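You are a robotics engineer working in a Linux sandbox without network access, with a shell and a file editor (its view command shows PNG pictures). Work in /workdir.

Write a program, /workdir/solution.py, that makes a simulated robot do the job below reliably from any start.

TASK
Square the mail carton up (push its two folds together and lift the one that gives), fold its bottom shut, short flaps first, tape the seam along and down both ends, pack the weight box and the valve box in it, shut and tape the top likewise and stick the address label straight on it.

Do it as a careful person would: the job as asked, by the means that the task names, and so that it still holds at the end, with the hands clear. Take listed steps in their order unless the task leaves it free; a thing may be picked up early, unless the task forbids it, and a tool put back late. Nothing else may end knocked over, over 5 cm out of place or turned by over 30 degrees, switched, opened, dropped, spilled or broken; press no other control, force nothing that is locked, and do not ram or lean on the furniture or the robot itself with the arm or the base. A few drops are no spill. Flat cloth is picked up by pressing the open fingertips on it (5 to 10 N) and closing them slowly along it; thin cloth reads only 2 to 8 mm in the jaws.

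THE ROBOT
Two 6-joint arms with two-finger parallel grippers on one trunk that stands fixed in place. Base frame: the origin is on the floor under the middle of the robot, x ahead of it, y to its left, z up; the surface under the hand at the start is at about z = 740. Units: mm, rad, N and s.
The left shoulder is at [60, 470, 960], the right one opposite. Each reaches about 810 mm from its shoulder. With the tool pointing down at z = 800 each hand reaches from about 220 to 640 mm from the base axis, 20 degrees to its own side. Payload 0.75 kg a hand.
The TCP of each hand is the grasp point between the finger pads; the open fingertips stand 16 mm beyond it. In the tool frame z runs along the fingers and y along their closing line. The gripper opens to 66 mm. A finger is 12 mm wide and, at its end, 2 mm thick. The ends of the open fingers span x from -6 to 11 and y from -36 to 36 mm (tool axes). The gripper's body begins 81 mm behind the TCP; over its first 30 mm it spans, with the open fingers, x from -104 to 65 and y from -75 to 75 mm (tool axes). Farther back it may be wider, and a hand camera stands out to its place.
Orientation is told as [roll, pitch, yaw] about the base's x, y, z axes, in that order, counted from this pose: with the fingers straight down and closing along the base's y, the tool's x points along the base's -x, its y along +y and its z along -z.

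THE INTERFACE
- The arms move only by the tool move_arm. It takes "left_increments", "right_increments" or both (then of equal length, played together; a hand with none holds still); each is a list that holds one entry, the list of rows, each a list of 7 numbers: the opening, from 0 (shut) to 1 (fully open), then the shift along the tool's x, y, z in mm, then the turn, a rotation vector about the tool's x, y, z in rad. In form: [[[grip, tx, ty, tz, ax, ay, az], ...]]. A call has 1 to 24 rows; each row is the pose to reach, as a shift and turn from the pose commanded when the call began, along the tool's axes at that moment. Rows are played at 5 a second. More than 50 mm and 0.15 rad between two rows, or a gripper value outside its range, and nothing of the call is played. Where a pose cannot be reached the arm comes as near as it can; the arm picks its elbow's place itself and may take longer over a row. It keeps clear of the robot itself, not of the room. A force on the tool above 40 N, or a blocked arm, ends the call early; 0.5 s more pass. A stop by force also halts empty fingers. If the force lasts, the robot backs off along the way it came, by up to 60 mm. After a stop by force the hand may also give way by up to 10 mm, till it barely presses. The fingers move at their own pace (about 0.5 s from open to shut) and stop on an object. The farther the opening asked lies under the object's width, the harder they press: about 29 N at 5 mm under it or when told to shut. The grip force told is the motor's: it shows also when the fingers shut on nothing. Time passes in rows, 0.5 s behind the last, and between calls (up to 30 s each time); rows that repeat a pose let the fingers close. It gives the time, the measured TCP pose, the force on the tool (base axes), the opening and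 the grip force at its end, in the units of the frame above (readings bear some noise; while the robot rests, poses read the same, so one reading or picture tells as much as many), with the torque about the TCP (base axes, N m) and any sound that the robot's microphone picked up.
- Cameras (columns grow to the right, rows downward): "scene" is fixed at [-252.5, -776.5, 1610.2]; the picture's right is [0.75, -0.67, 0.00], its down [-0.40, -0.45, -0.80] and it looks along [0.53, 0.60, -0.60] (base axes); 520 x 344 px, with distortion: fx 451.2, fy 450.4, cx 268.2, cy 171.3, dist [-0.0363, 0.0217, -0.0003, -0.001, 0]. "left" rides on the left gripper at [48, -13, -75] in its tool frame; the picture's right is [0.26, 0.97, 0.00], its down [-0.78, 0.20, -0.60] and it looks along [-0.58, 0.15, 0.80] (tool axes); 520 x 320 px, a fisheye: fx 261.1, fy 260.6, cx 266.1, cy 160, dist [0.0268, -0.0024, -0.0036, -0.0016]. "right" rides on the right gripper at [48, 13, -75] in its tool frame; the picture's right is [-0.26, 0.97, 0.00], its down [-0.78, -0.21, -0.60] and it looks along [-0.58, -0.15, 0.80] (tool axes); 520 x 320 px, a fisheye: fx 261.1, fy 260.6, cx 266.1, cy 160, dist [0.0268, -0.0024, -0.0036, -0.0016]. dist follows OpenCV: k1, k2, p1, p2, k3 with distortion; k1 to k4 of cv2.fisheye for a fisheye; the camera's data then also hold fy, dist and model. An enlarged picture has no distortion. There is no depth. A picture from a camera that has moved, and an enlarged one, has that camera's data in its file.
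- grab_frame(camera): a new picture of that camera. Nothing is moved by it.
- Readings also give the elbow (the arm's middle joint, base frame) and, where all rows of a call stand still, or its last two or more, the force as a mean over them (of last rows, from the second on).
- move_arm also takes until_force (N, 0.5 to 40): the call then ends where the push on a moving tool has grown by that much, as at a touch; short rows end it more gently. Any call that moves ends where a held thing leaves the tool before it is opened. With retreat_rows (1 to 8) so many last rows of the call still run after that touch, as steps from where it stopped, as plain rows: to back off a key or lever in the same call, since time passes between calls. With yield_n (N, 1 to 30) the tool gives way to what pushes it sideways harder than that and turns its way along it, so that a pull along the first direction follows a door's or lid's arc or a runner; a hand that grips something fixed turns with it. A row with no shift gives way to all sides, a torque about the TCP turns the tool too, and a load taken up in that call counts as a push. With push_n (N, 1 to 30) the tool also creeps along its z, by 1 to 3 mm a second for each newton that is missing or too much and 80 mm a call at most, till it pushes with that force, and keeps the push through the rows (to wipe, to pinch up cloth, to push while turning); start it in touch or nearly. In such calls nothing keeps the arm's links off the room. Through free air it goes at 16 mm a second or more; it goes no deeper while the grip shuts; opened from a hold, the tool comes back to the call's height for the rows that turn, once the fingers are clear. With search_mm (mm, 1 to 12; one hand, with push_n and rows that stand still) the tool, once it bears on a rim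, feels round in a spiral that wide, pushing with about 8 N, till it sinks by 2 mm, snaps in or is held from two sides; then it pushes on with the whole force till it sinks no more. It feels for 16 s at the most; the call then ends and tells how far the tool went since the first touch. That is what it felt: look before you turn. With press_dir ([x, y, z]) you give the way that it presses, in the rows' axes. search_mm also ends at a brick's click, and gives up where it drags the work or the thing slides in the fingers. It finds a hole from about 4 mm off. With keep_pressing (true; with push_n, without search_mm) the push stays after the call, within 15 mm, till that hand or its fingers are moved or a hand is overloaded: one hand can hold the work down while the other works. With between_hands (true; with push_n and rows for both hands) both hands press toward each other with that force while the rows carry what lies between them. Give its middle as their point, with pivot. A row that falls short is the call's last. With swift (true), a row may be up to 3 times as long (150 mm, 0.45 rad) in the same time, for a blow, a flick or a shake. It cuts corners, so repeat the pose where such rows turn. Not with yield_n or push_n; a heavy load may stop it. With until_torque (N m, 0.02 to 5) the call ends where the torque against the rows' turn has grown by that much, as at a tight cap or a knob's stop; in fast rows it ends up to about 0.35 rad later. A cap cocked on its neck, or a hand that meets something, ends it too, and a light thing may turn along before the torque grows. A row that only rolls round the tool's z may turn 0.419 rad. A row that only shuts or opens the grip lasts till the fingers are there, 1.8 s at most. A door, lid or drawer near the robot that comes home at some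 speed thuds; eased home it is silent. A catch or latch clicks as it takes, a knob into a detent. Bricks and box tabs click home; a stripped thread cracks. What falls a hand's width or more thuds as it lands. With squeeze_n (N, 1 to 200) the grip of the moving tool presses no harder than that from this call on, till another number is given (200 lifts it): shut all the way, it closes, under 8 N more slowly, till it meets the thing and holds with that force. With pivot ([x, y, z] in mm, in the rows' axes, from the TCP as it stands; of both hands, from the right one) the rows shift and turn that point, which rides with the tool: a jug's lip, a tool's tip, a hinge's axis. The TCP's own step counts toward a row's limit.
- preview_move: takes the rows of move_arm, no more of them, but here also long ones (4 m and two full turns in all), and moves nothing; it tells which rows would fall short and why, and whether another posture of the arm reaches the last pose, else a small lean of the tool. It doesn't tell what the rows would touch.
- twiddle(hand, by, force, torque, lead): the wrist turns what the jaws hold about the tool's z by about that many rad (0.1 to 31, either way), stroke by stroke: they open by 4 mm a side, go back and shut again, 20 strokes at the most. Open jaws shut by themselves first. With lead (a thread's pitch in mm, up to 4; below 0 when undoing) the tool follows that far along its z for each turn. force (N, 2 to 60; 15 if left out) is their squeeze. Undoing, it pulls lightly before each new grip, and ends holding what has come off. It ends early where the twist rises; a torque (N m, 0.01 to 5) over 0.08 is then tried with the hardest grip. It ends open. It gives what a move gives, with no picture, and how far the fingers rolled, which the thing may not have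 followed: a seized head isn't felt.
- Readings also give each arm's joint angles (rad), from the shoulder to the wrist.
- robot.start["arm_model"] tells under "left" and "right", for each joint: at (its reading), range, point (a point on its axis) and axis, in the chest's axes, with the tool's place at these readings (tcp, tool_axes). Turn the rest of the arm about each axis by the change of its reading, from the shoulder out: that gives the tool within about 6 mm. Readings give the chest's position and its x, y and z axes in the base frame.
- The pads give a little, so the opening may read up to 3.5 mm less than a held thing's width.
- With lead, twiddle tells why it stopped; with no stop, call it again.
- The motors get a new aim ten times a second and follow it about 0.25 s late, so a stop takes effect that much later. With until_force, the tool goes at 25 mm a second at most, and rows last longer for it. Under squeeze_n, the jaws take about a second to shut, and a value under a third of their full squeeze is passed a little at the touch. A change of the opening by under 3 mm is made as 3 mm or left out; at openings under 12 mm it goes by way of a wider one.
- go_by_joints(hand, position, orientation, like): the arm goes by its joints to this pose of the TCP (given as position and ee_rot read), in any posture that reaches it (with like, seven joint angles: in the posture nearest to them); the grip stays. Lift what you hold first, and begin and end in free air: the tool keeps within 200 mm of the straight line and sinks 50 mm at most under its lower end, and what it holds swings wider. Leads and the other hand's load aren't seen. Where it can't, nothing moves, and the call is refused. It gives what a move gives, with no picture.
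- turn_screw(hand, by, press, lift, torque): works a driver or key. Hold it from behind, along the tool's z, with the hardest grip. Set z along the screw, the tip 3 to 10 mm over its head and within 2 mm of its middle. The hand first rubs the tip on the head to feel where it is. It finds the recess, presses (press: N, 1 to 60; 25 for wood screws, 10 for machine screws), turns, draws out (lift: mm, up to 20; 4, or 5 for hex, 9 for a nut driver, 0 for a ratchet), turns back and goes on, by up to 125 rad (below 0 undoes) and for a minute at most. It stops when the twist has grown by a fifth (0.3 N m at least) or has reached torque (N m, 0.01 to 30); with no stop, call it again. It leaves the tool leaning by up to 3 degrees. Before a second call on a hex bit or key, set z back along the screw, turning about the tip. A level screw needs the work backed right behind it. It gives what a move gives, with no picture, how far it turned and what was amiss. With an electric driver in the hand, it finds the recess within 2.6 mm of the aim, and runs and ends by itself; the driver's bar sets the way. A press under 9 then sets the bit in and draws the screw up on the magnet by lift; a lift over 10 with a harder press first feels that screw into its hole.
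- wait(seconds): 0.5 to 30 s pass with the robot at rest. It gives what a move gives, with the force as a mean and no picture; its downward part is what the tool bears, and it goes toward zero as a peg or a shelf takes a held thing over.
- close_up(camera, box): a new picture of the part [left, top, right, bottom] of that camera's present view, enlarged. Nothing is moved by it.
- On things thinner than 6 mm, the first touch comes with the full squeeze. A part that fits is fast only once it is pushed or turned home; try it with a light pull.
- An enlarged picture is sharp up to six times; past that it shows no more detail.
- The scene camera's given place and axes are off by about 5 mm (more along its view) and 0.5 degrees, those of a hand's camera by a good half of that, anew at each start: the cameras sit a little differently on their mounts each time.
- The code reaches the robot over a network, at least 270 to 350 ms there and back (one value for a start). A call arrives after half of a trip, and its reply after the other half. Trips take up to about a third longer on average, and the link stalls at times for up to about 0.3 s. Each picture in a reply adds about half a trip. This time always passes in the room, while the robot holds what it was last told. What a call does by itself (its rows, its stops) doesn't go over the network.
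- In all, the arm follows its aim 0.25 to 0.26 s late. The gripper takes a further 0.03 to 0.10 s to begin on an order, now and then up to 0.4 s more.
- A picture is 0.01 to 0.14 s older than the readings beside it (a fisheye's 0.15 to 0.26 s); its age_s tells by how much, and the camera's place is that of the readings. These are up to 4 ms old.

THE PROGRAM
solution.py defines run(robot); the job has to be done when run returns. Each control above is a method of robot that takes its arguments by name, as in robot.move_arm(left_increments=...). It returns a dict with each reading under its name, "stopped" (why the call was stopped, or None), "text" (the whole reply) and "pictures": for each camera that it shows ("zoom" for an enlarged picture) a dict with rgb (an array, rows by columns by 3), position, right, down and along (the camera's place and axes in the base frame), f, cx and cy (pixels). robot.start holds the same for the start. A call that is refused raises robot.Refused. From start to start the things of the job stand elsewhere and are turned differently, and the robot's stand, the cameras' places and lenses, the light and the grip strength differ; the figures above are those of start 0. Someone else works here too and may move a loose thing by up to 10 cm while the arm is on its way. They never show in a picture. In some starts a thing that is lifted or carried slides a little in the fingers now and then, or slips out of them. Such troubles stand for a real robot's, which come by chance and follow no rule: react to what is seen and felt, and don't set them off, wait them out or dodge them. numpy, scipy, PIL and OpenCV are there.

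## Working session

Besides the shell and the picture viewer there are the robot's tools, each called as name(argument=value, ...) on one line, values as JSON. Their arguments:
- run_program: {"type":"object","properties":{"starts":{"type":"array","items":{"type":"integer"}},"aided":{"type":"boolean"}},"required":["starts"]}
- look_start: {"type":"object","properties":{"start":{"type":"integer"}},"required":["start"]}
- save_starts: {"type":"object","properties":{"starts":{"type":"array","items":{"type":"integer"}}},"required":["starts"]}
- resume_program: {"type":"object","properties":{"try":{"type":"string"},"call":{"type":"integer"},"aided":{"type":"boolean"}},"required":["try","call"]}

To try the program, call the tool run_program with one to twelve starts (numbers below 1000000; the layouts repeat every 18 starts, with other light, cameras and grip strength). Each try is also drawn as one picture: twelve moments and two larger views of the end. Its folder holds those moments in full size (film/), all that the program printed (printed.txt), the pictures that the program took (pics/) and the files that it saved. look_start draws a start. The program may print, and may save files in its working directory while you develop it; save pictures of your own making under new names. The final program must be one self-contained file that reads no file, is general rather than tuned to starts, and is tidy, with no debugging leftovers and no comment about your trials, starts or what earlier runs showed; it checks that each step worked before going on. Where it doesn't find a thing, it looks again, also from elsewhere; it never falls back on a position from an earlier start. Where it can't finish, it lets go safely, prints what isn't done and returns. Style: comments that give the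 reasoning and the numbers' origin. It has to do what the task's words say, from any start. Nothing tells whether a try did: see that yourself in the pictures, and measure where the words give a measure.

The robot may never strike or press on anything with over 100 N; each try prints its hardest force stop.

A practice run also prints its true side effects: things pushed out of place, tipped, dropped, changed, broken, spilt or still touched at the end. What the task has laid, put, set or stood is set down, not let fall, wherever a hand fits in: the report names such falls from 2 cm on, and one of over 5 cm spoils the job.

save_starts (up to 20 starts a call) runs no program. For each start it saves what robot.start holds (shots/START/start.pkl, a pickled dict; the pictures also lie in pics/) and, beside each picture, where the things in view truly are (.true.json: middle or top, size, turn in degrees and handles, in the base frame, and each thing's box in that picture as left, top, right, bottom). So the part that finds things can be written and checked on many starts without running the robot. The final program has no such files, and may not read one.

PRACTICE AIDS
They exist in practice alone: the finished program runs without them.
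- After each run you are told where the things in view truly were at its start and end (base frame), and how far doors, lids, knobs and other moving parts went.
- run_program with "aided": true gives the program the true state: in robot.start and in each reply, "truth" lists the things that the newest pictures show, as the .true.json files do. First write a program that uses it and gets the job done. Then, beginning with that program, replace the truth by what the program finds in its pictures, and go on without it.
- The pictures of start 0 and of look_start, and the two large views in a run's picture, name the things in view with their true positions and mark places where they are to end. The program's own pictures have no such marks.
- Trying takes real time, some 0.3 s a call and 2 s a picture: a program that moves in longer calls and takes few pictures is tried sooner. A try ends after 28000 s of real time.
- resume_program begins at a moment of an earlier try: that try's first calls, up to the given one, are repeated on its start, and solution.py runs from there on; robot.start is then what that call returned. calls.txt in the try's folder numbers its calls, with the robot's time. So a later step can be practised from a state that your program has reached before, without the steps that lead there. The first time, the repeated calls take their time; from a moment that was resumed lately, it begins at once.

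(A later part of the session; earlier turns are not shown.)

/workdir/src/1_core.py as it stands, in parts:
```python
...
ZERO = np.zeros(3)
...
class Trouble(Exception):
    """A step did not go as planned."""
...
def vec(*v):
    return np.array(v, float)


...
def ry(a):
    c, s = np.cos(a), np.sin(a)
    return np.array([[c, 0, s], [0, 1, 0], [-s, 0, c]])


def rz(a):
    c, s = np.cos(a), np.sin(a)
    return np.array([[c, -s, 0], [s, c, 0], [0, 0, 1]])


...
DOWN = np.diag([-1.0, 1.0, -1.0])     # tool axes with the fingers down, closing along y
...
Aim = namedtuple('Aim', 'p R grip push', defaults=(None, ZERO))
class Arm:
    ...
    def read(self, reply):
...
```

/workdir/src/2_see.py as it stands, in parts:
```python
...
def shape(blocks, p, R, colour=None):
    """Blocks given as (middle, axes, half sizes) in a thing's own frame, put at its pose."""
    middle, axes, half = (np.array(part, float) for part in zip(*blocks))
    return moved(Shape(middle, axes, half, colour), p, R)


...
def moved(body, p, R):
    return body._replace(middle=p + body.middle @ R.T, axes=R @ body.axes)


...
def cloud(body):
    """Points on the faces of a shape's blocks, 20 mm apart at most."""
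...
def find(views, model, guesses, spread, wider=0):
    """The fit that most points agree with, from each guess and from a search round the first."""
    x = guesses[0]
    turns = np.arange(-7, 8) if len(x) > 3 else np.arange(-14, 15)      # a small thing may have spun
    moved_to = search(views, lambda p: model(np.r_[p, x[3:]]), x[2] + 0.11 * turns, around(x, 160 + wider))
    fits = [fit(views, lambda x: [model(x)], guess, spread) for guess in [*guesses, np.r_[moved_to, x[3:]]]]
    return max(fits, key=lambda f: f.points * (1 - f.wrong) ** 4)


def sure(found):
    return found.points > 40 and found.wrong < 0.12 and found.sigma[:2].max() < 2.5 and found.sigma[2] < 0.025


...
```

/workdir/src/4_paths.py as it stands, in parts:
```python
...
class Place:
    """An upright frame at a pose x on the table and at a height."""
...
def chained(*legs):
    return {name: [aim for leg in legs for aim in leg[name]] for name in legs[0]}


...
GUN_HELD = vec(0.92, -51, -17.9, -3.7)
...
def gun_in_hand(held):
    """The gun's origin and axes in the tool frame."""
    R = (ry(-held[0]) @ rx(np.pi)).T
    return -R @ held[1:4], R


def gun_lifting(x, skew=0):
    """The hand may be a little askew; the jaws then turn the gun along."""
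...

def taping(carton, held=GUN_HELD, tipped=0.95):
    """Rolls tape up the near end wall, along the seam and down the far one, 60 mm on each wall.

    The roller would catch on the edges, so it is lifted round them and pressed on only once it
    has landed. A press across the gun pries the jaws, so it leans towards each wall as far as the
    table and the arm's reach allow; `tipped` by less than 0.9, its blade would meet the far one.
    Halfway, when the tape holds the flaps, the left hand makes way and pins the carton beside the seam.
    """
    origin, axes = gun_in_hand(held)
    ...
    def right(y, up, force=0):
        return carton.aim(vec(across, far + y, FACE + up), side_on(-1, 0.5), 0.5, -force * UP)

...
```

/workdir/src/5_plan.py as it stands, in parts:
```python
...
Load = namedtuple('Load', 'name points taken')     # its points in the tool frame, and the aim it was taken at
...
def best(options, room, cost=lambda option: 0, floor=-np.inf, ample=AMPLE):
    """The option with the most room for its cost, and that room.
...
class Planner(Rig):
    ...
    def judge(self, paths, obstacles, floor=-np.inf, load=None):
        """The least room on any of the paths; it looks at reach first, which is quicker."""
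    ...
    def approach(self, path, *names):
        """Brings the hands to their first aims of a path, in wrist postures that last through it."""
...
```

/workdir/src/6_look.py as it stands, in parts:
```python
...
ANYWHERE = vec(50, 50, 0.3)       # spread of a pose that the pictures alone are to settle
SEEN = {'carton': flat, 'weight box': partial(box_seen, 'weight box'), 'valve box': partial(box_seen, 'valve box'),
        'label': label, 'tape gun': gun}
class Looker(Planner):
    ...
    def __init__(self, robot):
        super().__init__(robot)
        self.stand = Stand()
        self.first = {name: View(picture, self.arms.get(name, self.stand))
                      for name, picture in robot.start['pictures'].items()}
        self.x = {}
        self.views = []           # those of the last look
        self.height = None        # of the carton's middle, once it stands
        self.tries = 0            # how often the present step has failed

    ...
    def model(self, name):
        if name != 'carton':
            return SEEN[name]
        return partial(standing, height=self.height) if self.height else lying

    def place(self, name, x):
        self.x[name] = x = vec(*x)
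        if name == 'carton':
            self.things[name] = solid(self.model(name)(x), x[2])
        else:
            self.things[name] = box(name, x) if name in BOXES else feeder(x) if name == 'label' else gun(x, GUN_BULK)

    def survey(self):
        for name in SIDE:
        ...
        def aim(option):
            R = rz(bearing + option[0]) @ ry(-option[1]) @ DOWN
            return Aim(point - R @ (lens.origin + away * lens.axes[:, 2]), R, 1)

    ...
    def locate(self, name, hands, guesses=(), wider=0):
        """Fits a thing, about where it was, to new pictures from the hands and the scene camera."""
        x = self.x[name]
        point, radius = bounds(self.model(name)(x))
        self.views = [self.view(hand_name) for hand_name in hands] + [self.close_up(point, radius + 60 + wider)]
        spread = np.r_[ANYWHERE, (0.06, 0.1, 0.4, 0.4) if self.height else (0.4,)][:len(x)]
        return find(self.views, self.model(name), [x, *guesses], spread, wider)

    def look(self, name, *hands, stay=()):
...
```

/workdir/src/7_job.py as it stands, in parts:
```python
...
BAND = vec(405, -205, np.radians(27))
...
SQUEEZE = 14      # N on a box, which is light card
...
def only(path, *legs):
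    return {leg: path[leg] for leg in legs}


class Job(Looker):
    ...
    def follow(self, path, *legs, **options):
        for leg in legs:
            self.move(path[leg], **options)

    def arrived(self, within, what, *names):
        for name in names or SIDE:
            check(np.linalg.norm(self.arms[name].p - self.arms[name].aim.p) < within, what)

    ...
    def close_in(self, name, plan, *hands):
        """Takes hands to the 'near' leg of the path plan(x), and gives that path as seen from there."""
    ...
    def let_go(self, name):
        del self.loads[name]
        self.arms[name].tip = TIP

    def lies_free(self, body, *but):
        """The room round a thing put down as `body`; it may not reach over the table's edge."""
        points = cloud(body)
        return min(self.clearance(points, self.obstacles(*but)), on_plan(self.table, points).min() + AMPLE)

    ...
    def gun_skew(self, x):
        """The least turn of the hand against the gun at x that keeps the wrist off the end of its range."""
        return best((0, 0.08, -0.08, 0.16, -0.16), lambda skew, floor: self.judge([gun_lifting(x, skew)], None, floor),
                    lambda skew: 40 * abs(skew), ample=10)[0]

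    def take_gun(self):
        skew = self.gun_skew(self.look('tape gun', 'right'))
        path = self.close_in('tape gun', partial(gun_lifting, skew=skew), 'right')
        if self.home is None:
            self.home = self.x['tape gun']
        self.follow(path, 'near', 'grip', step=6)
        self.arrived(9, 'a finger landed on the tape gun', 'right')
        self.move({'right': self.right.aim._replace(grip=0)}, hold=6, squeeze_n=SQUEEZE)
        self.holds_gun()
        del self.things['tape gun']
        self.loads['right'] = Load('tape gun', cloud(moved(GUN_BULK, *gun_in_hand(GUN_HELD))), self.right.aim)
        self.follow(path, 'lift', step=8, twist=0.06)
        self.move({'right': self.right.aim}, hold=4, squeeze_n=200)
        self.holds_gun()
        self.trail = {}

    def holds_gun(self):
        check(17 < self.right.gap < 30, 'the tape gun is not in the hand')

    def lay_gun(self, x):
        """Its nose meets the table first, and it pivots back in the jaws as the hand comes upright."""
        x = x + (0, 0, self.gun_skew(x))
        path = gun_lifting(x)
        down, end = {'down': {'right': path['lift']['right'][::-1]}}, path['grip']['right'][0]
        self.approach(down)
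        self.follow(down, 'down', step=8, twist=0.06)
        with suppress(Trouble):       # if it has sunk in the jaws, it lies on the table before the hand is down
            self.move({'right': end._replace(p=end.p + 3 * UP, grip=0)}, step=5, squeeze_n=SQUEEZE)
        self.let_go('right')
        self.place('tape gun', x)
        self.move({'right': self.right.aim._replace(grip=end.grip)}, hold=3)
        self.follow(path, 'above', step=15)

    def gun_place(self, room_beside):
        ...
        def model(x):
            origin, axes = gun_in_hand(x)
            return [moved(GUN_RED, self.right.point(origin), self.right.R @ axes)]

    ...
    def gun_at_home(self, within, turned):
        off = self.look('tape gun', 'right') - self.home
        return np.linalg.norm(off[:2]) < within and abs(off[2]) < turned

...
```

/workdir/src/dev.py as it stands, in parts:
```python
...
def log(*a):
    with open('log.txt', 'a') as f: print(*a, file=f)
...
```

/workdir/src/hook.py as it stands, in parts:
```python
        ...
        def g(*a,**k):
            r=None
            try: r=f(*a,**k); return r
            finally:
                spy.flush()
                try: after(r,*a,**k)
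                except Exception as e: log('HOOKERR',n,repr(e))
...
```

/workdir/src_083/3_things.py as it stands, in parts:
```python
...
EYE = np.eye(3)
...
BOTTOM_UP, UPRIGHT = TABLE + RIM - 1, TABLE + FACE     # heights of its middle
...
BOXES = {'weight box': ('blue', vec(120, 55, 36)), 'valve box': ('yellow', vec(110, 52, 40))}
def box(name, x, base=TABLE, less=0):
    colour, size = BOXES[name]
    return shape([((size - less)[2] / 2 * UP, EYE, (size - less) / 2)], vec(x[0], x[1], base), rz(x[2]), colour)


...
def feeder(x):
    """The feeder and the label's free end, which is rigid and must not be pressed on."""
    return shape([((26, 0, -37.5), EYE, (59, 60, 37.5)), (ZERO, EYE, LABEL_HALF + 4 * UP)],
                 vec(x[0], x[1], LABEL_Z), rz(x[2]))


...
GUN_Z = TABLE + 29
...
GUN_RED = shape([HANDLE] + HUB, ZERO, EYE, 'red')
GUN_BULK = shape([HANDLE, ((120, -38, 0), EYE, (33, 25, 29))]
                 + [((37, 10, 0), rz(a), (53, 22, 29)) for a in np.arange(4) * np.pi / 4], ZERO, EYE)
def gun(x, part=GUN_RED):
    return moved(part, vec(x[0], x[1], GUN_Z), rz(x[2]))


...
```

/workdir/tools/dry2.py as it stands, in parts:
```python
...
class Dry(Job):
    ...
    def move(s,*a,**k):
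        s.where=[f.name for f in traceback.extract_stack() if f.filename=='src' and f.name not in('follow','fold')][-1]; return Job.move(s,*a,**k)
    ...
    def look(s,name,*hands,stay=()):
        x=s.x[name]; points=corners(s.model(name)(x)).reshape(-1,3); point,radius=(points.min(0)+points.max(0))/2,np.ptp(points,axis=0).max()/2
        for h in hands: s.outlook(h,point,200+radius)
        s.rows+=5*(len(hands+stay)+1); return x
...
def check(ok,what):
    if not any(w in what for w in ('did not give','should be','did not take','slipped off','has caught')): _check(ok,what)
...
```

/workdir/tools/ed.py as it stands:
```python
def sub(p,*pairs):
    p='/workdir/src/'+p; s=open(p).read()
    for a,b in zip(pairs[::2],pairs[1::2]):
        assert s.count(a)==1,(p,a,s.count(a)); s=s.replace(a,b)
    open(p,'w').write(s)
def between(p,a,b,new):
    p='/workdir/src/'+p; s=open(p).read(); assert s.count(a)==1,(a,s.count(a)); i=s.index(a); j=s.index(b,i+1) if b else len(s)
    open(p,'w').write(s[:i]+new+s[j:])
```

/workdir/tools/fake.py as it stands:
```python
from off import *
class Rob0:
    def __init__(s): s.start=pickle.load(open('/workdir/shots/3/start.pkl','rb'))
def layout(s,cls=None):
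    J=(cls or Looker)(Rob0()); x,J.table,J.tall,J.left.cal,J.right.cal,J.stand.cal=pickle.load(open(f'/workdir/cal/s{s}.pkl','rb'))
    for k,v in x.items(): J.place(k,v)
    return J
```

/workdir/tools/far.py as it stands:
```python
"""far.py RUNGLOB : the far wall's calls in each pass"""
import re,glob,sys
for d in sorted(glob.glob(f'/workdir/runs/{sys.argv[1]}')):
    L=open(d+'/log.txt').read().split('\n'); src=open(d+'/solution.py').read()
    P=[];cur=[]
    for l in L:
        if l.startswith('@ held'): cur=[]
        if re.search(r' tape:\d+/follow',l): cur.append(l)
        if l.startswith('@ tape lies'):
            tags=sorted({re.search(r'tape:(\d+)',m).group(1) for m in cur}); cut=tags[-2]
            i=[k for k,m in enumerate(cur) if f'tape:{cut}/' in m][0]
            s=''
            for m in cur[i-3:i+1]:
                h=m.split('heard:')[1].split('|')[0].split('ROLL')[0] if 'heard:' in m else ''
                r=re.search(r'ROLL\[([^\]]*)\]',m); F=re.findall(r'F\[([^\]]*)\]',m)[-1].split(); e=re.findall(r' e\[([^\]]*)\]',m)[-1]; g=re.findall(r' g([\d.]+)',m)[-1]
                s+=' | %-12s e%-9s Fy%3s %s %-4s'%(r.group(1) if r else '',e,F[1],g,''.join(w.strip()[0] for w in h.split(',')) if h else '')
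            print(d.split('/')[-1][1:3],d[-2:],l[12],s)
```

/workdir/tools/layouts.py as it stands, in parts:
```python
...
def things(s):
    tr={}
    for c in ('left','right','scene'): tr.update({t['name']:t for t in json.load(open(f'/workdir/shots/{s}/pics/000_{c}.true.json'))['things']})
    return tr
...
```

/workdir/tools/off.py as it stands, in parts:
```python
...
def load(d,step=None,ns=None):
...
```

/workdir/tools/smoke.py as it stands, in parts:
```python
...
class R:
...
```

```bash
cd /workdir; python3 tools/far.py '090_start*' | cut -c1-170 | head -16; grep -n -E "TROUBLE|look tape gun" runs/090_start85/log.txt | cut -c1-150 | tail -22; grep -B4 "TROUBLE an arm was stopped" runs/090_start85/log.txt | cut -c1-150; echo; for f in runs/08[4-9]*/log.txt runs/09*/log.txt; do grep -H -B1 -E "left the tool" $f | grep -E "gun|tape" | sed 's/STOPPED.*//; s/runs.//; s/.log.txt//; s/ROLL.*//; s/ e\[.*\] / /' | cut -c1-90 | grep ":[0-9]* *[0-9]* .*g0\.0"; done
```

```text
90 03 T  | -2 143 48    e0 -1 -1   Fy-20 21.8      | -1 143 38    e-1 0 -3   Fy 23 21.8      | 4 137 34     e5 -4 -2   Fy 17 22.9 r    | 3 183 48     e-1 2 -2   Fy  0 23.
90 03 T  | -8 145 43    e-3 1 -5   Fy -8 21.8      | -5 144 37    e-2 1 -5   Fy  9 21.8      | -4 136 30    e6 -4 -8   Fy 23 23.2      | -7 182 40    e-2 2 -4   Fy 13 23.
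90 68 T  | 0 137 47     e-3 -3 0   Fy-14 21.7      | 1 138 35     e-4 -2 0   Fy  1 21.7      | 1 137 28     e-1 -4 -2  Fy 20 23.2 r    | 8 173 39     e-4 -2 1   Fy  1 22.
90 68 T  | -2 137 49    e-3 -1 0   Fy  1 21.7      | -2 137 42    e-3 -1 0   Fy -1 21.7      | 4 138 36     e-1 -3 -1  Fy 25 23.0 r    | 5 168 55     e-3 -3 -2  Fy 10 22.
90 72 T  | -7 145 48    e-3 1 -4   Fy-20 22.0      | -5 145 35    e-4 1 -6   Fy 22 22.0      | 0 137 32     e4 -4 -6   Fy 23 23.0 r    | 1 180 47     e-4 1 -3   Fy  1 23.
90 72 T  | -9 107 63    e3 -3 -3   Fy-16 23.0 rrr  | -8 139 35    e0 -1 -7   Fy  7 22.0      | -2 137 33    e4 -4 -4   Fy 25 23.4 r    | -8 181 57    e-1 -1 -4  Fy 12 23.
90 74 T  |              e-3 -1 -1  Fy-17 21.7      |              e-4 -1 3   Fy  7 21.7      |              e3 -4 -5   Fy 20 23.4 r    |              e-3 1 0    Fy  3 22.
90 74 T  | -2 142 58    e0 1 6     Fy-17 21.7      | -1 141 47    e-2 1 5    Fy  2 21.7      | 5 136 38     e5 -3 2    Fy 24 23.4 r    | 3 177 54     e0 0 3     Fy 12 24.
90 76 T  |              e-4 1 -1   Fy-17 21.8      |              e-4 1 -1   Fy  4 21.8      |              e3 -3 -5   Fy 21 22.7      |              e-4 2 -2   Fy  1 22.
90 76 T  | -9 144 50    e-4 0 0    Fy-20 21.8      | -11 143 36   e-4 0 -4   Fy -5 21.8      | 0 137 30     e3 -3 -6   Fy 26 22.9 r    | 2 177 47     e-3 1 -3   Fy 13 22.
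90 78 T  | -1 140 53    e-1 0 1    Fy-17 21.8      | -1 140 36    e-1 0 -5   Fy  6 21.8      | -1 136 31    e5 -4 -3   Fy 19 23.4 r    | 5 166 43     e-1 0 -1   Fy  2 22.
90 78 T  | 6 137 43     e2 -1 -7   Fy-18 21.8      | 7 137 36     e2 -1 -7   Fy  6 21.8      | 14 137 29    e4 -2 -8   Fy 27 23.1 r    | 20 169 34    e2 0 -5    Fy 12 22.
90 81 T  | -3 139 47    e-1 0 -3   Fy-17 21.7      | -2 140 32    e-2 1 -7   Fy  3 21.7      | 1 137 28     e2 -1 -8   Fy 24 23.2 r    | 3 176 38     e-2 3 -4   Fy  3 23.
90 81 T  | -4 138 48    e0 0 -9    Fy-18 21.7      | -4 138 36    e-1 -1 -9  Fy  2 21.7      | -2 137 26    e2 -3 -13  Fy 23 23.2 r    | -11 175 36   e-1 -1 -10 Fy 12 23.
111:@ look tape gun [335 -401 17] err [-1.9 2.1 -0.2] n362 w0.00 s0.5 |
116:@ look tape gun [335 -400 17] err [-2.4 2.9 -0.5] n391 w0.00 s0.3 |
122:@ look tape gun [335 -400 16] err [-1.8 2.9 -0.7] n331 w0.00 s0.2 |
199:@ look tape gun [356 -480 15] err [-2.1 2.2 0.5] n374 w0.00 s0.5 |
204:@ look tape gun [356 -479 15] err [-2.3 2.8 0. ] n387 w0.00 s0.3 |
210:@ look tape gun [356 -479 15] err [-1.8 2.7 0. ] n333 w0.00 s0.2 |
330:@ look tape gun [353 -521 16] err [-2.6 1.8 -0. ] n360 w0.00 s0.5 |
335:@ look tape gun [353 -521 16] err [-2.6 2.4 -0.4] n393 w0.00 s0.3 |
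341:@ look tape gun [355 -521 15] err [-1.5 2.5 -0.5] n333 w0.01 s0.2 |
349:@ TROUBLE an arm was stopped on its way ['seal:462', 'tape:434', 'approach:-210', 'travel:-219', 'swing:-1267', 'play:-1318', 'go_on:-1312'] 
381:@ look tape gun [528 -506 103] err [3.2 5.3 -18.9] n51 w0.02 s0.7 |
385:@ look tape gun [489 -520 122] err [-32.7 -7.7 0.2] n151 w0.89 s0.8 |
386:@ TROUBLE the tape gun is not to be seen ['seal:461', 'take_gun:361', 'close_in:45', 'glance:-49', 'check:-1552'] 
420:@ look tape gun [511 -527 99] err [5. 3. -19.8] n82 w0.02 s0.5 |
424:@ look tape gun [472 -539 120] err [-35.3 -7.6 0.8] n100 w0.91 s0.8 |
425:@ TROUBLE the tape gun is not to be seen ['seal:461', 'take_gun:361', 'close_in:45', 'glance:-49', 'check:-1552'] 
457:@ look tape gun [497 -541 96] err [5. 4. -19.8] n70 w0.00 s0.7 |
461:@ look tape gun [455 -552 117] err [-34.8 -5.5 1.2] n104 w0.91 s0.8 |
462:@ TROUBLE the tape gun is not to be seen ['seal:461', 'take_gun:361', 'close_in:45', 'glance:-49', 'check:-1552'] 
476:@ look tape gun [488 -549 93] err [6.3 5. -21.4] n80 w0.07 s0.7 |
480:@ look tape gun [448 -558 115] err [-35.2 -4.3 1. ] n99 w0.91 s0.8 |
481:@ TROUBLE the tape gun is not to be seen ['seal:454', 'bring:226', 'handle:205', 'take_gun:361', 'close_in:45', 'glance:-49', 'check:-1552'] 
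300 750 take_gun:370/follow:31 r[317 -544 916] e[-2 4 -5] F[6 -3 -6] g21.8
301 752 seal:461/take_gun:371 r[317 -544 917] e[-2 5 -4] F[6 -4 -6] g21.6 ROLL[-80 -318 -33] ax[-4 54] est[-234 -249 30]
302 758 seal:462/tape:434 r[443 -512 1103] e[-7 1 -6] F[-7 3 -9] g21.6 ROLL[12 -192 119] ax[49 16] est[-109 -280 216]
303 763 seal:462/tape:434 r[532 -445 1128] e[0 0 0] F[-4 1 -4] g0.0 heard: thud STOPPED stopped in row 18 (right hand): the held thing left the tool; 
@ TROUBLE an arm was stopped on its way ['seal:462', 'tape:434', 'approach:-210', 'travel:-219', 'swing:-1267', 'play:-1318', 'go_on:-1312'] 

084_start40:864 1998 take_gun:371/follow:31 r[439 -532 815] g0.0 
085_start44:217 555 take_gun:371/follow:31 r[411 -629 891] g0.0 
085_start50:659 1448 put_back:586/lay_gun:384 r[501 -543 1025] g0.0 heard: snap, thud 
086_start40:262 593 take_gun:371/follow:31 r[423 -554 875] g0.0 
086_start44:499 1161 take_gun:371/follow:31 r[416 -626 898] g0.0 
086_start50:319 755 take_gun:371/follow:31 r[411 -565 822] g0.0 
086_start50:533 1187 take_gun:371/follow:31 r[399 -582 912] g0.0 
086_start54:289 682 seal:456/tape:436 r[542 -439 1124] g0.0 heard: thud 
088_start68:257 613 take_gun:377/follow:32 r[494 -498 818] g0.0 
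089_start82:94 229 take_gun:377/follow:32 r[384 -637 817] g0.0 
089_start85:294 778 lay_gun:391/follow:32 r[326 -532 922] g0.0 
089_start85:790 1956 take_gun:377/follow:32 r[406 -453 838] g0.0 
090_start103:323 813 take_gun:370/follow:31 r[330 -533 843] g0.0 
090_start78:237 582 take_gun:370/follow:31 r[325 -688 850] g0.0 
090_start78:626 1488 seal:467/lay_gun:383 r[358 -669 935] g0.0 heard: thud 
090_start85:303 763 seal:462/tape:434 r[532 -445 1128] g0.0 heard: thud 
```

```bash
cd /workdir; sed -n 106,140p src/3_things.py; sed -n 300,322p src/4_paths.py; ls runs/090_start85/pics | tail -8
```

```text
    """The feeder and the label's free end, which is rigid and must not be pressed on."""
    return shape([((26, 0, -37.5), EYE, (59, 60, 37.5)), (ZERO, EYE, LABEL_HALF + 4 * UP)],
                 vec(x[0], x[1], LABEL_Z), rz(x[2]))


# The tape gun's frame: x towards its nose, z along the roller's axis, up as it lies.
GUN_Z = TABLE + 29
ROLLER = vec(141, -50.5, 0)           # the roller's middle
ROLLER_R = 12
HANDLE = ((-88, -17, 0), EYE, (62.5, 10, 13.5))
HUB = [((36, 10.5, 25), rz(a), (36, 7.2, 0.5)) for a in np.arange(8) * np.pi / 8]      # a disc
GUN_RED = shape([HANDLE] + HUB, ZERO, EYE, 'red')
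GUN_BULK = shape([HANDLE, ((120, -38, 0), EYE, (33, 25, 29))]
                 + [((37, 10, 0), rz(a), (53, 22, 29)) for a in np.arange(4) * np.pi / 4], ZERO, EYE)


def gun(x, part=GUN_RED):
    return moved(part, vec(x[0], x[1], GUN_Z), rz(x[2]))


PLATFORM = shape([((0, 0, 805), EYE, (181, 700, 34))], ZERO, EYE)      # the robot's own, with its margin


@lru_cache(None)
def hand(name, grip):
    """A gripper in its tool frame: rail, housing, camera, wrist and the tapering fingers."""
    jaw, lens = 33 * grip, -13 * SIDE[name]
    spans = [((-25, -75, -111), (25, 75, -81)), ((-104, -22, -135), (-25, 22, -85)),
             ((25, lens - 9, -100), (62, lens + 9, -66)), ((-32, -32, -230), (32, 32, -111))]
    for tip, root, half, thick in ((16, 0, 7, 5), (0, -15, 9, 10), (-15, -32, 12, 17), (-32, -50, 15, 24),
                                   (-50, -81, 20, 38)):
        spans += [((-half, jaw, root), (half, jaw + thick, tip)), ((-half, -jaw - thick, root), (half, -jaw, tip))]
    body = shape([(np.add(a, b) / 2, EYE, np.subtract(b, a) / 2) for a, b in spans], ZERO, EYE)
    return body, cloud(body)

# pivot in the jaws until its handle rests against the housing; GUN_HELD is how it then sits:
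# the tilt between hand and gun, and the TCP's x, y and z in the gun's frame.
GUN_PICK = vec(0, -42, -17.6, 2)
GUN_HELD = vec(0.92, -51, -17.9, -3.7)
ROLL = 7          # N on the roller; tape takes from about 4 N on


def gun_in_hand(held):
    """The gun's origin and axes in the tool frame."""
    R = (ry(-held[0]) @ rx(np.pi)).T
    return -R @ held[1:4], R


def gun_lifting(x, skew=0):
    """The hand may be a little askew; the jaws then turn the gun along."""
    def at(up, grip, tilt=0):
        R = rz(skew) @ ry(-tilt) @ rx(np.pi)
        return {'right': [Place(x, GUN_Z + up).aim(GUN_PICK[1:], R, grip, tip=ZERO)]}

    return {'above': at(110, 0.9), 'near': at(35, 0.9), 'grip': at(0, 0.9),
            'lift': chained(at(25, 0), at(60, 0, 0.25), at(100, 0, 0.5), at(150, 0, 0.75))}


461_right.json
461_right.png
462_zoom.json
462_zoom.png
464_right.json
464_right.png
465_zoom.json
465_zoom.png
```

```bash
cd /workdir; sed -n 1,40p src/4_paths.py; sed -n 295,300p src/4_paths.py; cat src/exp.py | head -20; sed -n 58,85p src/dev.py | cut -c1-220; grep -n "locate" -A8 src/hook.py | cut -c1-200 | head -24
```

```text
# ---------------------------------------------------------------------------- the paths
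# A path is a dict of legs, in order; a leg gives each hand that takes part a list of aims.
# Angles of the carton and its flaps are in degrees.

class Place:
    """An upright frame at a pose x on the table and at a height."""

    def __init__(self, x, z):
        self.p, self.R, self.yaw = vec(x[0], x[1], z), rz(x[2]), x[2]

    def at(self, *point):
        return self.p + self.R @ point

    def local(self, p):
        return self.R.T @ (p - self.p)

    def aim(self, point, R, grip, push=ZERO, tip=TIP):
        """The aim that brings `tip`, a point of the hand, to a point; all given in this frame."""
        return Aim(self.at(*(point - R @ tip)), self.R @ R, grip, self.R @ push)


def side_on(side, lean):
    """Fingers down and closing along x, the hand leaning out along y, its housing turned in."""
    return rx(-side * lean) @ rz(-side * np.pi / 2) @ DOWN


def both(aim, *rows, **options):
    """A leg in which each hand does the same on its own side."""
    return {name: [aim(side, *row, **options) for row in rows] for name, side in SIDE.items()}


def dragging(x, goal, near):
    """Slides the flat carton to the goal under both hands' fingertips, `near` mm off its middle."""
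    def at(t, up=0, force=0):
        carton = Place(x[:3] + (goal[:3] - x[:3]) * t, TABLE)
        # The flat carton is 10 mm thick under the left hand and 15 under the right one.
        return both(lambda side: carton.aim(vec(-near, side * 100, 12.5 - 2.5 * side + up), side_on(side, 0.26),
                                            0.6, -force * UP), ())

    gaping = 2 * WIDE * np.sin(x[3])
            'down': {'right': [at(inside, base - 1)]},
            'off': {'right': [at(inside, base - 1, 1), at(inside, OVER_FLAPS, 1)]}}


# The gun is too heavy to hold level by friction. It is picked with the hand upright and then let
# pivot in the jaws until its handle rests against the housing; GUN_HELD is how it then sits:

def state(job):
    d={k:v for k,v in job.__dict__.items() if k not in ('robot','arms','left','right','stand','first') and not callable(v)}
    d['things']={k:tuple(v) for k,v in job.things.items()}; d['loads']={k:(*v[:2],tuple(v[2])) for k,v in job.loads.items()}; d['views']=[]
    return d,{h:dict(a.__dict__) for h,a in job.arms.items()},job.stand.cal
def run(robot):
    spy=Spy(robot); spy.step='init'; spy.last=robot.start; job=Job(spy); spy.job=job; skip=None; marks={}
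    if RESUME:
        skip,(d,arms,cal),spy.n=pickle.loads(zlib.decompress(base64.b64decode(RESUME))); job.__dict__.update(d); job.stand.cal=cal; job.things={k:Shape(*v) for k,v in job.things.items()}; job.loads={k:Load(*v[:2],Aim(*v[
        for h,a in job.arms.items(): a.__dict__.update(arms[h])
        job.take(robot.start)
    spy.marks=marks
    if 'HOOK' in globals(): HOOK(job,spy)
    try:
        if skip is not None and skip>=50: spy.step='resumed'; skip-=49; AFTER(job,spy,skip-1)
        for i,(name,step) in enumerate(job.steps()):
            if skip is not None and i<skip: continue
            spy.flush(); spy.step=name; spy.i=i
            try: marks[i]=pickle.dumps((i,state(job),spy.n))
            except Exception as e: log('NOMARK',e)
            if UPTO is not None and i>=UPTO: break
            log('=====',i,name,'cpu %.0f'%(time.process_time()-spy.t0))
            if not job.attempt(step): log('===== FAILED'); break
        spy.flush(); log('===== END')
    except Exception:
        spy.flush(); log('===== FAILED',''.join(traceback.format_exc().splitlines(True)[-5:]))
    pickle.dump(marks,open('marks.pkl','wb')); pickle.dump(spy.pics,open('views.pkl','wb')); json.dump(spy.truth,open('truth.json','w'))
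28:    wrap('locate',looked)
29-    def held(r):
30-        t=spy.new.get('red tape gun'); a=job.right; f=last[0]
31-        o='' if not t else 'true c %s h %s'%(a.R.T@(t['centre']-a.p),a.R.T@(t['handles'][0]-a.p))
32-        og,ax=gun_in_hand(f.x); log('@ held',np.r_[D(f.x[0]),f.x[1:]],'n',f.points,'w%.2f'%f.wrong,'sig',np.r_[D(f.sigma[0]),f.sigma[1:]],'est c',og,'h',og+ax@vec(-88,-17.6,0),o)
33-    wrap('gun_held',held)
34-    wrap('calibrate',lambda r,v:log('@ cal',*[tdiff(spy,job,n,x) for n,x in job.x.items()]))
35-    wrap('carry',lambda r,name,plan,goal,room:log('@ carry',name,plan.keywords,room))
36-    wrap('lies_inside',lambda r,n:log('@ inside',n,r))
```

```bash
cd /workdir; python3 - <<'E'
import sys; sys.path.insert(0,'tools')
from ed import *
sub('3_things.py','''def gun(x, part=GUN_RED):
    return moved(part, vec(x[0], x[1], GUN_Z), rz(x[2]))
''','''def gun(x, part=GUN_RED, side=1):
    """On its wrong side, -1, it is its own mirror image."""
    return moved(part, vec(x[0], x[1], GUN_Z), rz(x[2]) * (1, side, 1))
''')
sub('4_paths.py','''def taping(carton,''','''def gun_turning(x, side, goal, ahead, turned):
    """Lifts a fallen gun by the end of its handle till it hangs, and lays it at the goal, right side up.

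    It pivots in the jaws and on its nose, 288 mm from them. The hand, which may be `turned` by half
    a turn, comes `ahead` as it rises.
    """
    def at(pose, side, yaw, grip, *points):
        return {'right': [Aim(Place(pose, GUN_Z + 2).at(a - 135, -17 * side, up), rz(yaw) @ DOWN, grip)
                          for a, up in points]}

    yaw, spin = x[2] + turned, np.angle(side * np.exp(1j * (goal[2] - x[2])))
    here, there = partial(at, x, side, yaw), partial(at, goal, 1, yaw + spin)
    rise = [(ahead * (1 - np.cos(a)), 260 * np.sin(a)) for a in np.linspace(0.2, np.pi / 2, 5)]
    fall = [(288 - 285 * np.cos(a), 285 * np.sin(a) - 31) for a in np.linspace(1.67, 0.12, 8)]
    return {'above': here(0.9, (0, 110)), 'near': here(0.9, (0, 35)), 'grip': here(0.9, (0, 0)),
            'lift': here(0, *rise), 'carry': chained(here(0, (ahead, 290)), there(0, (340, 290))),
            'down': there(0, (340, 265), *fall), 'off': there(0.9, fall[-1], (0, 110))}


def taping(carton,''')
sub('6_look.py','''        self.tries = 0 ''','''        self.gun_side = 1         # the side that the tape gun lies on
        self.tries = 0 ''',
'''        if name != 'carton':
            return SEEN[name]
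        return partial(standing, height=self.height) if self.height else lying
''','''        if name == 'carton':
            return partial(standing, height=self.height) if self.height else lying
        return partial(gun, side=self.gun_side) if name == 'tape gun' else SEEN[name]
''','''        else:
            self.things[name] = box(name, x) if name in BOXES else feeder(x) if name == 'label' else gun(x, GUN_BULK)
''','''        elif name == 'tape gun':
            self.things[name] = gun(x, GUN_BULK, self.gun_side)
        else:
            self.things[name] = box(name, x) if name in BOXES else feeder(x)
''','''        return find(self.views, self.model(name), [x, *guesses], spread, wider)
''','''        found = find(self.views, self.model(name), [x, *guesses], spread, wider)
        if name == 'tape gun':    # if it has slipped from the hand, it may lie on either side
            other = find(self.views, partial(gun, side=-self.gun_side), [x], spread, wider)
            if sure(other) and merit(other) > 1.3 * merit(found):
                self.gun_side, found = -self.gun_side, other
        return found
''')
sub('2_see.py','''    return max(fits, key=lambda f: f.points * (1 - f.wrong) ** 4)
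''','''    return max(fits, key=merit)


def merit(found):
    return found.points * (1 - found.wrong) ** 4
''')
between('7_job.py','    def take_gun(self):','    def holds_gun(self):','''    def grip_gun(self, plan, points):
        """Shuts the jaws on the gun by the first legs of the path plan(x), and gives that path."""
        path = self.close_in('tape gun', plan, 'right')
        if self.home is None:
            self.home = self.x['tape gun']
        self.follow(path, 'near', 'grip', step=6)
        self.arrived(9, 'a finger landed on the tape gun', 'right')
        self.move({'right': self.right.aim._replace(grip=0)}, hold=6, squeeze_n=SQUEEZE)
        self.holds_gun()
        del self.things['tape gun']
        self.loads['right'] = Load('tape gun', points, self.right.aim)
        return path

    def turn_gun(self):
        """Lays a gun that has fallen awkwardly so that it can be taken again."""
        plan, obstacles = partial(gun_turning, self.x['tape gun'], self.gun_side), self.obstacles('tape gun')
        hanging = cloud(shape([((0, 0, 150), EYE, (30, 80, 140))], ZERO, EYE))
        goals = [vec(*p) for p in product(range(340, 500, 40), range(-720, -420, 40), (-0.4, 0, 0.4))
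                 if self.lies_free(gun(p, GUN_BULK), 'tape gun') > 15]

        def room(option, floor):
            path = plan(*option)
            value = self.judge([path], obstacles, floor)
            return min(value, self.judge([only(path, 'carry')], obstacles, floor, hanging)) if value > floor else value

        option, free = best(product(goals, (260, 130, 0, -130), (0, np.pi)), room,
                            lambda o: np.linalg.norm(o[0] - self.home) / 50 - o[1] / 100, ample=12)
        check(free > -6, 'there is no way to take the tape gun')
        path = self.grip_gun(lambda x: gun_turning(x, self.gun_side, *option), hanging)
        self.follow(path, 'lift', 'carry', 'down', step=8, twist=0.06)
        self.holds_gun()
        self.trail = {}
        self.leave_gun(option[0], path['off'])

    def take_gun(self):
        x = self.look('tape gun', 'right')
        if self.gun_side < 0 or self.judge([gun_lifting(x, self.gun_skew(x))], None) <= -6:
            self.turn_gun()
            x = self.look('tape gun', 'right')
            check(self.gun_side > 0, 'the tape gun lies on its wrong side')
        path = self.grip_gun(partial(gun_lifting, skew=self.gun_skew(x)), cloud(moved(GUN_BULK, *gun_in_hand(GUN_HELD))))
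        self.follow(path, 'lift', step=8, twist=0.06)
        self.move({'right': self.right.aim}, hold=4, squeeze_n=200)
        self.holds_gun()
        self.trail = {}

''')
sub('7_job.py','''        self.let_go('right')
        self.place('tape gun', x)
        self.move({'right': self.right.aim._replace(grip=end.grip)}, hold=3)
        self.follow(path, 'above', step=15)
''','''        self.leave_gun(x, path['above'])

    def leave_gun(self, x, leg):
        self.let_go('right')
        self.gun_side = 1
        self.place('tape gun', x)
        self.move({'right': self.right.aim._replace(grip=0.9)}, hold=3)
        self.move(leg, step=15)
''')
E
cat tools/ed.py; grep -n "def holds_gun" -B3 -A3 src/7_job.py; sed -n 1,30p tools/dry2.py | cut -c1-200; grep -n "def layout" -A12 tools/*.py | cut -c1-220 | head -16
```

```text
def sub(p,*pairs):
    p='/workdir/src/'+p; s=open(p).read()
    for a,b in zip(pairs[::2],pairs[1::2]):
        assert s.count(a)==1,(p,a,s.count(a)); s=s.replace(a,b)
    open(p,'w').write(s)
def between(p,a,b,new):
    p='/workdir/src/'+p; s=open(p).read(); assert s.count(a)==1,(a,s.count(a)); i=s.index(a); j=s.index(b,i+1) if b else len(s)
    open(p,'w').write(s[:i]+new+s[j:])
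402-        self.holds_gun()
403-        self.trail = {}
404-
405:    def holds_gun(self):
406-        check(17 < self.right.gap < 30, 'the tape gun is not in the hand')
407-
408-    def lay_gun(self, x):
"""dry2.py layouts... : kinematic dry run with perfect vision"""
from fake import *
import traceback
class KRob:
    Refused=KeyError
    def __init__(s): s.start=Rob0().start
class Dry(Job):
    n=0; rows=0
    def play(s,tracks,**o):
        s.n+=1+len(next(iter(tracks.values())))//24; s.rows+=len(next(iter(tracks.values())))
        for k,pts in enumerate(zip(*tracks.values())):
            for h,(q,g,f) in zip(tracks,pts):
                a=s.arms[h]; a.q=a.now=q; a.grip=g; a.push=f
            if k%2 and k<len(tracks[h])-1: continue
            H={h:moved(hand(h,round(a.grip,1))[0],a.p,a.R) for h,a in s.arms.items()}
            for h in tracks:
                a=s.arms[h]; o='left' if h=='right' else 'right'; P=hand(h,round(a.grip,1))[1]
                if h in s.loads and s.where[0] in 'ta': P=np.vstack([P,s.loads[h].points])
                P=a.p+P@a.R.T; pts_=s.arms[o].chain(s.arms[o].q)[3]; F=np.linspace(pts_[2],pts_[3],8)
                d={'hand':distance(P,H[o]),'fore':np.linalg.norm(P[:,None]-F,axis=2).min()-35,'plat':distance(P,PLATFORM),'slack':slack(a.q),'easel':s.clearance(P,PLATFORM) }
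                if d['easel']==d['plat']: del d['easel']
                if s.where=='travel': del d['slack']
                for n_,b in s.things.items():
                    if s.where=='travel' or n_!='carton' and not (n_ in BOXES and n_==s.cur) and not (n_=='tape gun' and 'gun' in s.where) and not (n_=='label' and 'label' in s.where): d[n_+('T' if s.
                for n_,v in d.items():
                    key=h[0]+':'+n_
                    if v<s.worst.get(key,(6,))[0]: s.worst[key]=(v,s.where)
    def move(s,*a,**k):
        s.where=[f.name for f in traceback.extract_stack() if f.filename=='src' and f.name not in('follow','fold')][-1]; return Job.move(s,*a,**k)
    def swing(s,*a): s.where='travel'; return Job.swing(s,*a)
tools/fake.py:4:def layout(s,cls=None):
tools/fake.py-5-    J=(cls or Looker)(Rob0()); x,J.table,J.tall,J.left.cal,J.right.cal,J.stand.cal=pickle.load(open(f'/workdir/cal/s{s}.pkl','rb'))
tools/fake.py-6-    for k,v in x.items(): J.place(k,v)
tools/fake.py-7-    return J
```

```bash
cd /workdir/tools; cat > u11.py <<'E'
from off import *
import re
for run,x in (('090_start85',vec(528,-506,1.8)),('086_start54',vec(465,-557,1.9)),('090_start76',None),('090_start78',None)):
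    L=open(f'/workdir/runs/{run}/log.txt').read().split('\n'); k=0
    for i,l in enumerate(L):
        m=re.match(r'@ look tape gun \[(\S+) (\S+) (\S+)\]',l)
        if not m: continue
        x=vec(*map(float,m.groups())); x[2]=np.radians(x[2]); k+=1
        if x[2]<1 and k>4: continue
        ns=[int(m.split()[0]) for m in L[i-3:i] if ' grab:' in m or ' clos:' in m][-2:]
        V,M,T=load(run,ns=ns)
        f=[find(V,partial(gun,side=s),[x],ANYWHERE) for s in (1,-1)]
        print(run,*[f'{g.x.round(1)} n{g.points} w{g.wrong:.2f} {sure(g)} |' for g in f])
E
python3 u11.py | cut -c1-150 | awk 'NR%2==1'; cat > u12.py <<'E'
from fake import *
import time
class J2(Job):
    def grip_gun(s,plan,pts): raise KeyError
rng=np.random.default_rng(0)
for k in range(14):
    J=layout(k,J2); J.home=J.x['tape gun']; J.height=BOTTOM_UP; J.place('carton',np.r_[BAND,0,1.57,.8,.8])
    x=vec(rng.uniform(380,600),rng.uniform(-620,-480),rng.uniform(-3.1,3.1)); J.gun_side=-1; J.place('tape gun',x)
    if J.lies_free(J.things['tape gun'],'tape gun')<0: continue
    t=time.time()
    try: J.turn_gun()
    except KeyError: r='ok'
    except Trouble as e: r=str(e)
    print(k,x.round(1),r,round(time.time()-t),'plain lifting',round(J.judge([gun_lifting(x,J.gun_skew(x))],None)))
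E
timeout 500 python3 u12.py
```

```text
090_start85 [ 335.1 -400.9    0.3] n362 w0.00 True | [ 331.8 -394.6    0.7] n183 w0.04 True |
090_start85 [ 335.2 -400.1    0.3] n331 w0.00 True | [ 331.3 -391.8    0.6] n193 w0.06 True |
090_start85 [ 528.2 -505.7    1.8] n51 w0.02 True | [ 520.  -509.2    2.1] n81 w0.00 True |
090_start85 [ 510.6 -527.2    1.7] n80 w0.04 True | [ 503.9 -529.6    2.1] n116 w0.00 True |
090_start85 [ 497.  -541.     1.7] n70 w0.00 True | [ 488.5 -543.5    2. ] n106 w0.00 True |
090_start85 [ 488.3 -549.     1.6] n80 w0.07 True | [ 480.8 -550.5    2. ] n176 w0.00 True |
086_start54 [ 452.1 -501.7    0.4] n152 w0.00 True | [ 448.7 -497.     0.8] n77 w0.02 True |
086_start54 [ 453.  -502.1    0.4] n181 w0.00 True | [ 453.  -502.2    1. ] n90 w0.19 False |
086_start54 [ 464.8 -557.3    1.9] n41 w0.04 True | [ 455.5 -562.1    2.2] n65 w0.00 True |
086_start54 [ 462.7 -558.9    1.8] n36 w0.06 False | [ 455.9 -562.1    2.2] n54 w0.01 True |
086_start54 [ 457.2 -559.3    1.7] n27 w0.20 False | [ 453.1 -560.     2.2] n66 w0.05 True |
090_start76 [ 462.8 -508.6    0.2] n128 w0.00 True | [ 467.5 -542.1    0.2] n79 w0.02 True |
090_start76 [ 443.  -528.9    0.2] n146 w0.00 True | [ 440.5 -520.5    0.5] n88 w0.00 True |
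090_start78 [ 360.4 -662.9    0.2] n277 w0.00 True | [ 357.7 -655.5    0.5] n143 w0.11 True |
090_start78 [ 348.  -684.4    0.1] n328 w0.00 True | [ 345.1 -677.2    0.5] n204 w0.02 True |
090_start78 [ 428.1 -681.7    1.2] n299 w0.00 True | [ 457.4 -697.8    1.2] n197 w0.00 True |
0 [ 520.1 -582.2   -2.8] there is no way to take the tape gun 1 plain lifting -99
1 [ 383.6 -506.1    2.6] ok 1 plain lifting 20
2 [ 513.5 -517.9    0.3] ok 1 plain lifting 20
3 [ 585.7 -505.8   -3.1] there is no way to take the tape gun 1 plain lifting -99
4 [ 568.6 -615.3    1.4] there is no way to take the tape gun 1 plain lifting 9
5 [ 418.6 -499.2    0.3] there is no way to take the tape gun 1 plain lifting 20
6 [ 445.9 -560.8   -2.9] ok 0 plain lifting 10
7 [ 407.3 -526.1    0.9] ok 1 plain lifting 20
8 [ 515.4 -566.3    3.1] there is no way to take the tape gun 1 plain lifting -99
10 [ 531.5 -565.6   -2.3] there is no way to take the tape gun 2 plain lifting 20
11 [ 538.7 -546.5   -1.2] ok 2 plain lifting 20
12 [ 486.9 -495.5    2.7] there is no way to take the tape gun 1 plain lifting -99
13 [ 458.7 -540.    -1.1] ok 2 plain lifting 20
```

```bash
cd /workdir; python3 - <<'E'
import sys; sys.path.insert(0,'tools')
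from ed import *
between('4_paths.py','def gun_turning(','def taping(','''def gun_turning(x, side, goal, ahead, turned, lean):
    """Lifts a fallen gun by the end of its handle till it hangs, and lays it at the goal, right side up.

    It pivots in the jaws and on its nose, 288 mm from them. For the sake of reach, the hand may be
    `turned` half round, `lean` along the gun at first, and come `ahead` as it rises.
    """
    def at(pose, side, turned, grip, *points):
        return {'right': [Place(pose, GUN_Z + 2).aim(vec(a - 135, -17 * side, up), ry(tilt) @ rz(turned) @ DOWN,
                                                     grip, tip=ZERO) for a, up, tilt in points]}

    here, there = partial(at, x, side, turned), partial(at, goal, 1, turned + np.pi * (side < 0))
    rise = [(ahead * (1 - np.cos(a)), 260 * np.sin(a), lean * np.cos(a)) for a in np.linspace(0.2, np.pi / 2, 5)]
    fall = [(288 - 285 * np.cos(a), 285 * np.sin(a) - 31, 0) for a in np.linspace(1.67, 0.12, 8)]
    return {'above': here(0.9, (0, 110, lean)), 'near': here(0.9, (0, 35, lean)), 'grip': here(0.9, (0, 0, lean)),
            'lift': here(0, *rise), 'carry': chained(here(0, (ahead, 290, 0)), there(0, (340, 290, 0))),
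            'down': there(0, (340, 265, 0), *fall), 'off': there(0.9, fall[-1], (0, 110, 0))}


''')
sub('7_job.py','(260, 130, 0, -130), (0, np.pi)), room,','(260, 130, 0, -130), (0, np.pi), (0, 0.35, -0.35)), room,',
'/ 50 - o[1] / 100, ample=12)','/ 50 - o[1] / 100 + 9 * abs(o[3]), ample=12)')
sub('6_look.py','1.3 * merit','1.15 * merit')
E
cd tools; timeout 500 python3 u12.py; cd ..; cat > src/exp.py <<'E'
def EXP(job,spy):
    def drop():
        if job.tries: return
        job.take_gun()
        job.approach(taping(Place(BAND,BOTTOM_UP)),'right')
        a=job.right.aim
        job.move({'right':a._replace(grip=.36)},hold=1)
        job.move({'right':a._replace(grip=.6)},hold=4)
        job.move({'right':a._replace(grip=1,p=a.p-60*a.R[:,2])},hold=4)
        job.move({'right':job.right.aim._replace(grip=0)},hold=4)
        raise Trouble('dropped on purpose')
    def flip():
        if job.tries: return
        x=job.look('tape gun','right')
        o=best(product((260,130,0),(0,np.pi),(0,.35,-.35)),lambda o,f:job.judge([only(gun_turning(x,1,x,*o),'above','grip','lift')],job.obstacles('tape gun'),f))[0]
        path=job.grip_gun(lambda x:gun_turning(x,1,x,*o),cloud(shape([((0, 0, 150), EYE, (30, 80, 140))], ZERO, EYE)))
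        G=[vec(a,b,c) for a,b,c in product((380,430,480),(-600,-680),np.arange(-3,3.1,.75))]
        def p2(g):
            q=gun_turning(x,-1,g,*o); return {'lift':path['lift'],'carry':{'right':[path['carry']['right'][0],q['carry']['right'][1]]},'down':q['down'],'off':q['off']}
        g=best(G,lambda g,f:min(job.judge([p2(g)],job.obstacles(),f),job.lies_free(gun(g,GUN_BULK))-20),lambda g:np.sin(g[2]*3+x[0]))[0]
        log('@ flip to',g,o)
        job.follow(p2(g),'lift','carry','down',step=8,twist=.06); job.trail={}; job.leave_gun(g,p2(g)['off'])
    def back():
        job.take_gun(); job.lay_gun(job.home); log('@ home',job.gun_at_home(40,.4))
    job.steps=lambda:[('s',job.survey),('flip',flip),('back',back),('drop',drop),('back',back),('drop',drop),('back',back)]
E
grep -n "EXP" src/*.py tools/mk.py | cut -c1-160; python3 tools/mk.py exp && python3 tools/smoke.py | tail -2
```

```text
0 [ 520.1 -582.2   -2.8] ok 2 plain lifting -99
1 [ 383.6 -506.1    2.6] ok 1 plain lifting 20
2 [ 513.5 -517.9    0.3] ok 1 plain lifting 20
3 [ 585.7 -505.8   -3.1] ok 4 plain lifting -99
4 [ 568.6 -615.3    1.4] there is no way to take the tape gun 2 plain lifting 9
5 [ 418.6 -499.2    0.3] there is no way to take the tape gun 5 plain lifting 20
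6 [ 445.9 -560.8   -2.9] ok 1 plain lifting 10
7 [ 407.3 -526.1    0.9] ok 2 plain lifting 20
8 [ 515.4 -566.3    3.1] there is no way to take the tape gun 3 plain lifting -99
10 [ 531.5 -565.6   -2.3] there is no way to take the tape gun 6 plain lifting 20
11 [ 538.7 -546.5   -1.2] ok 2 plain lifting 20
12 [ 486.9 -495.5    2.7] there is no way to take the tape gun 3 plain lifting -99
13 [ 458.7 -540.    -1.1] ok 6 plain lifting 20
src/exp.py:1:def EXP(job,spy):
src/hook.py:58:    if 'EXP' in globals(): EXP(job,spy)
Trouble: first call move_arm.
===== END
```

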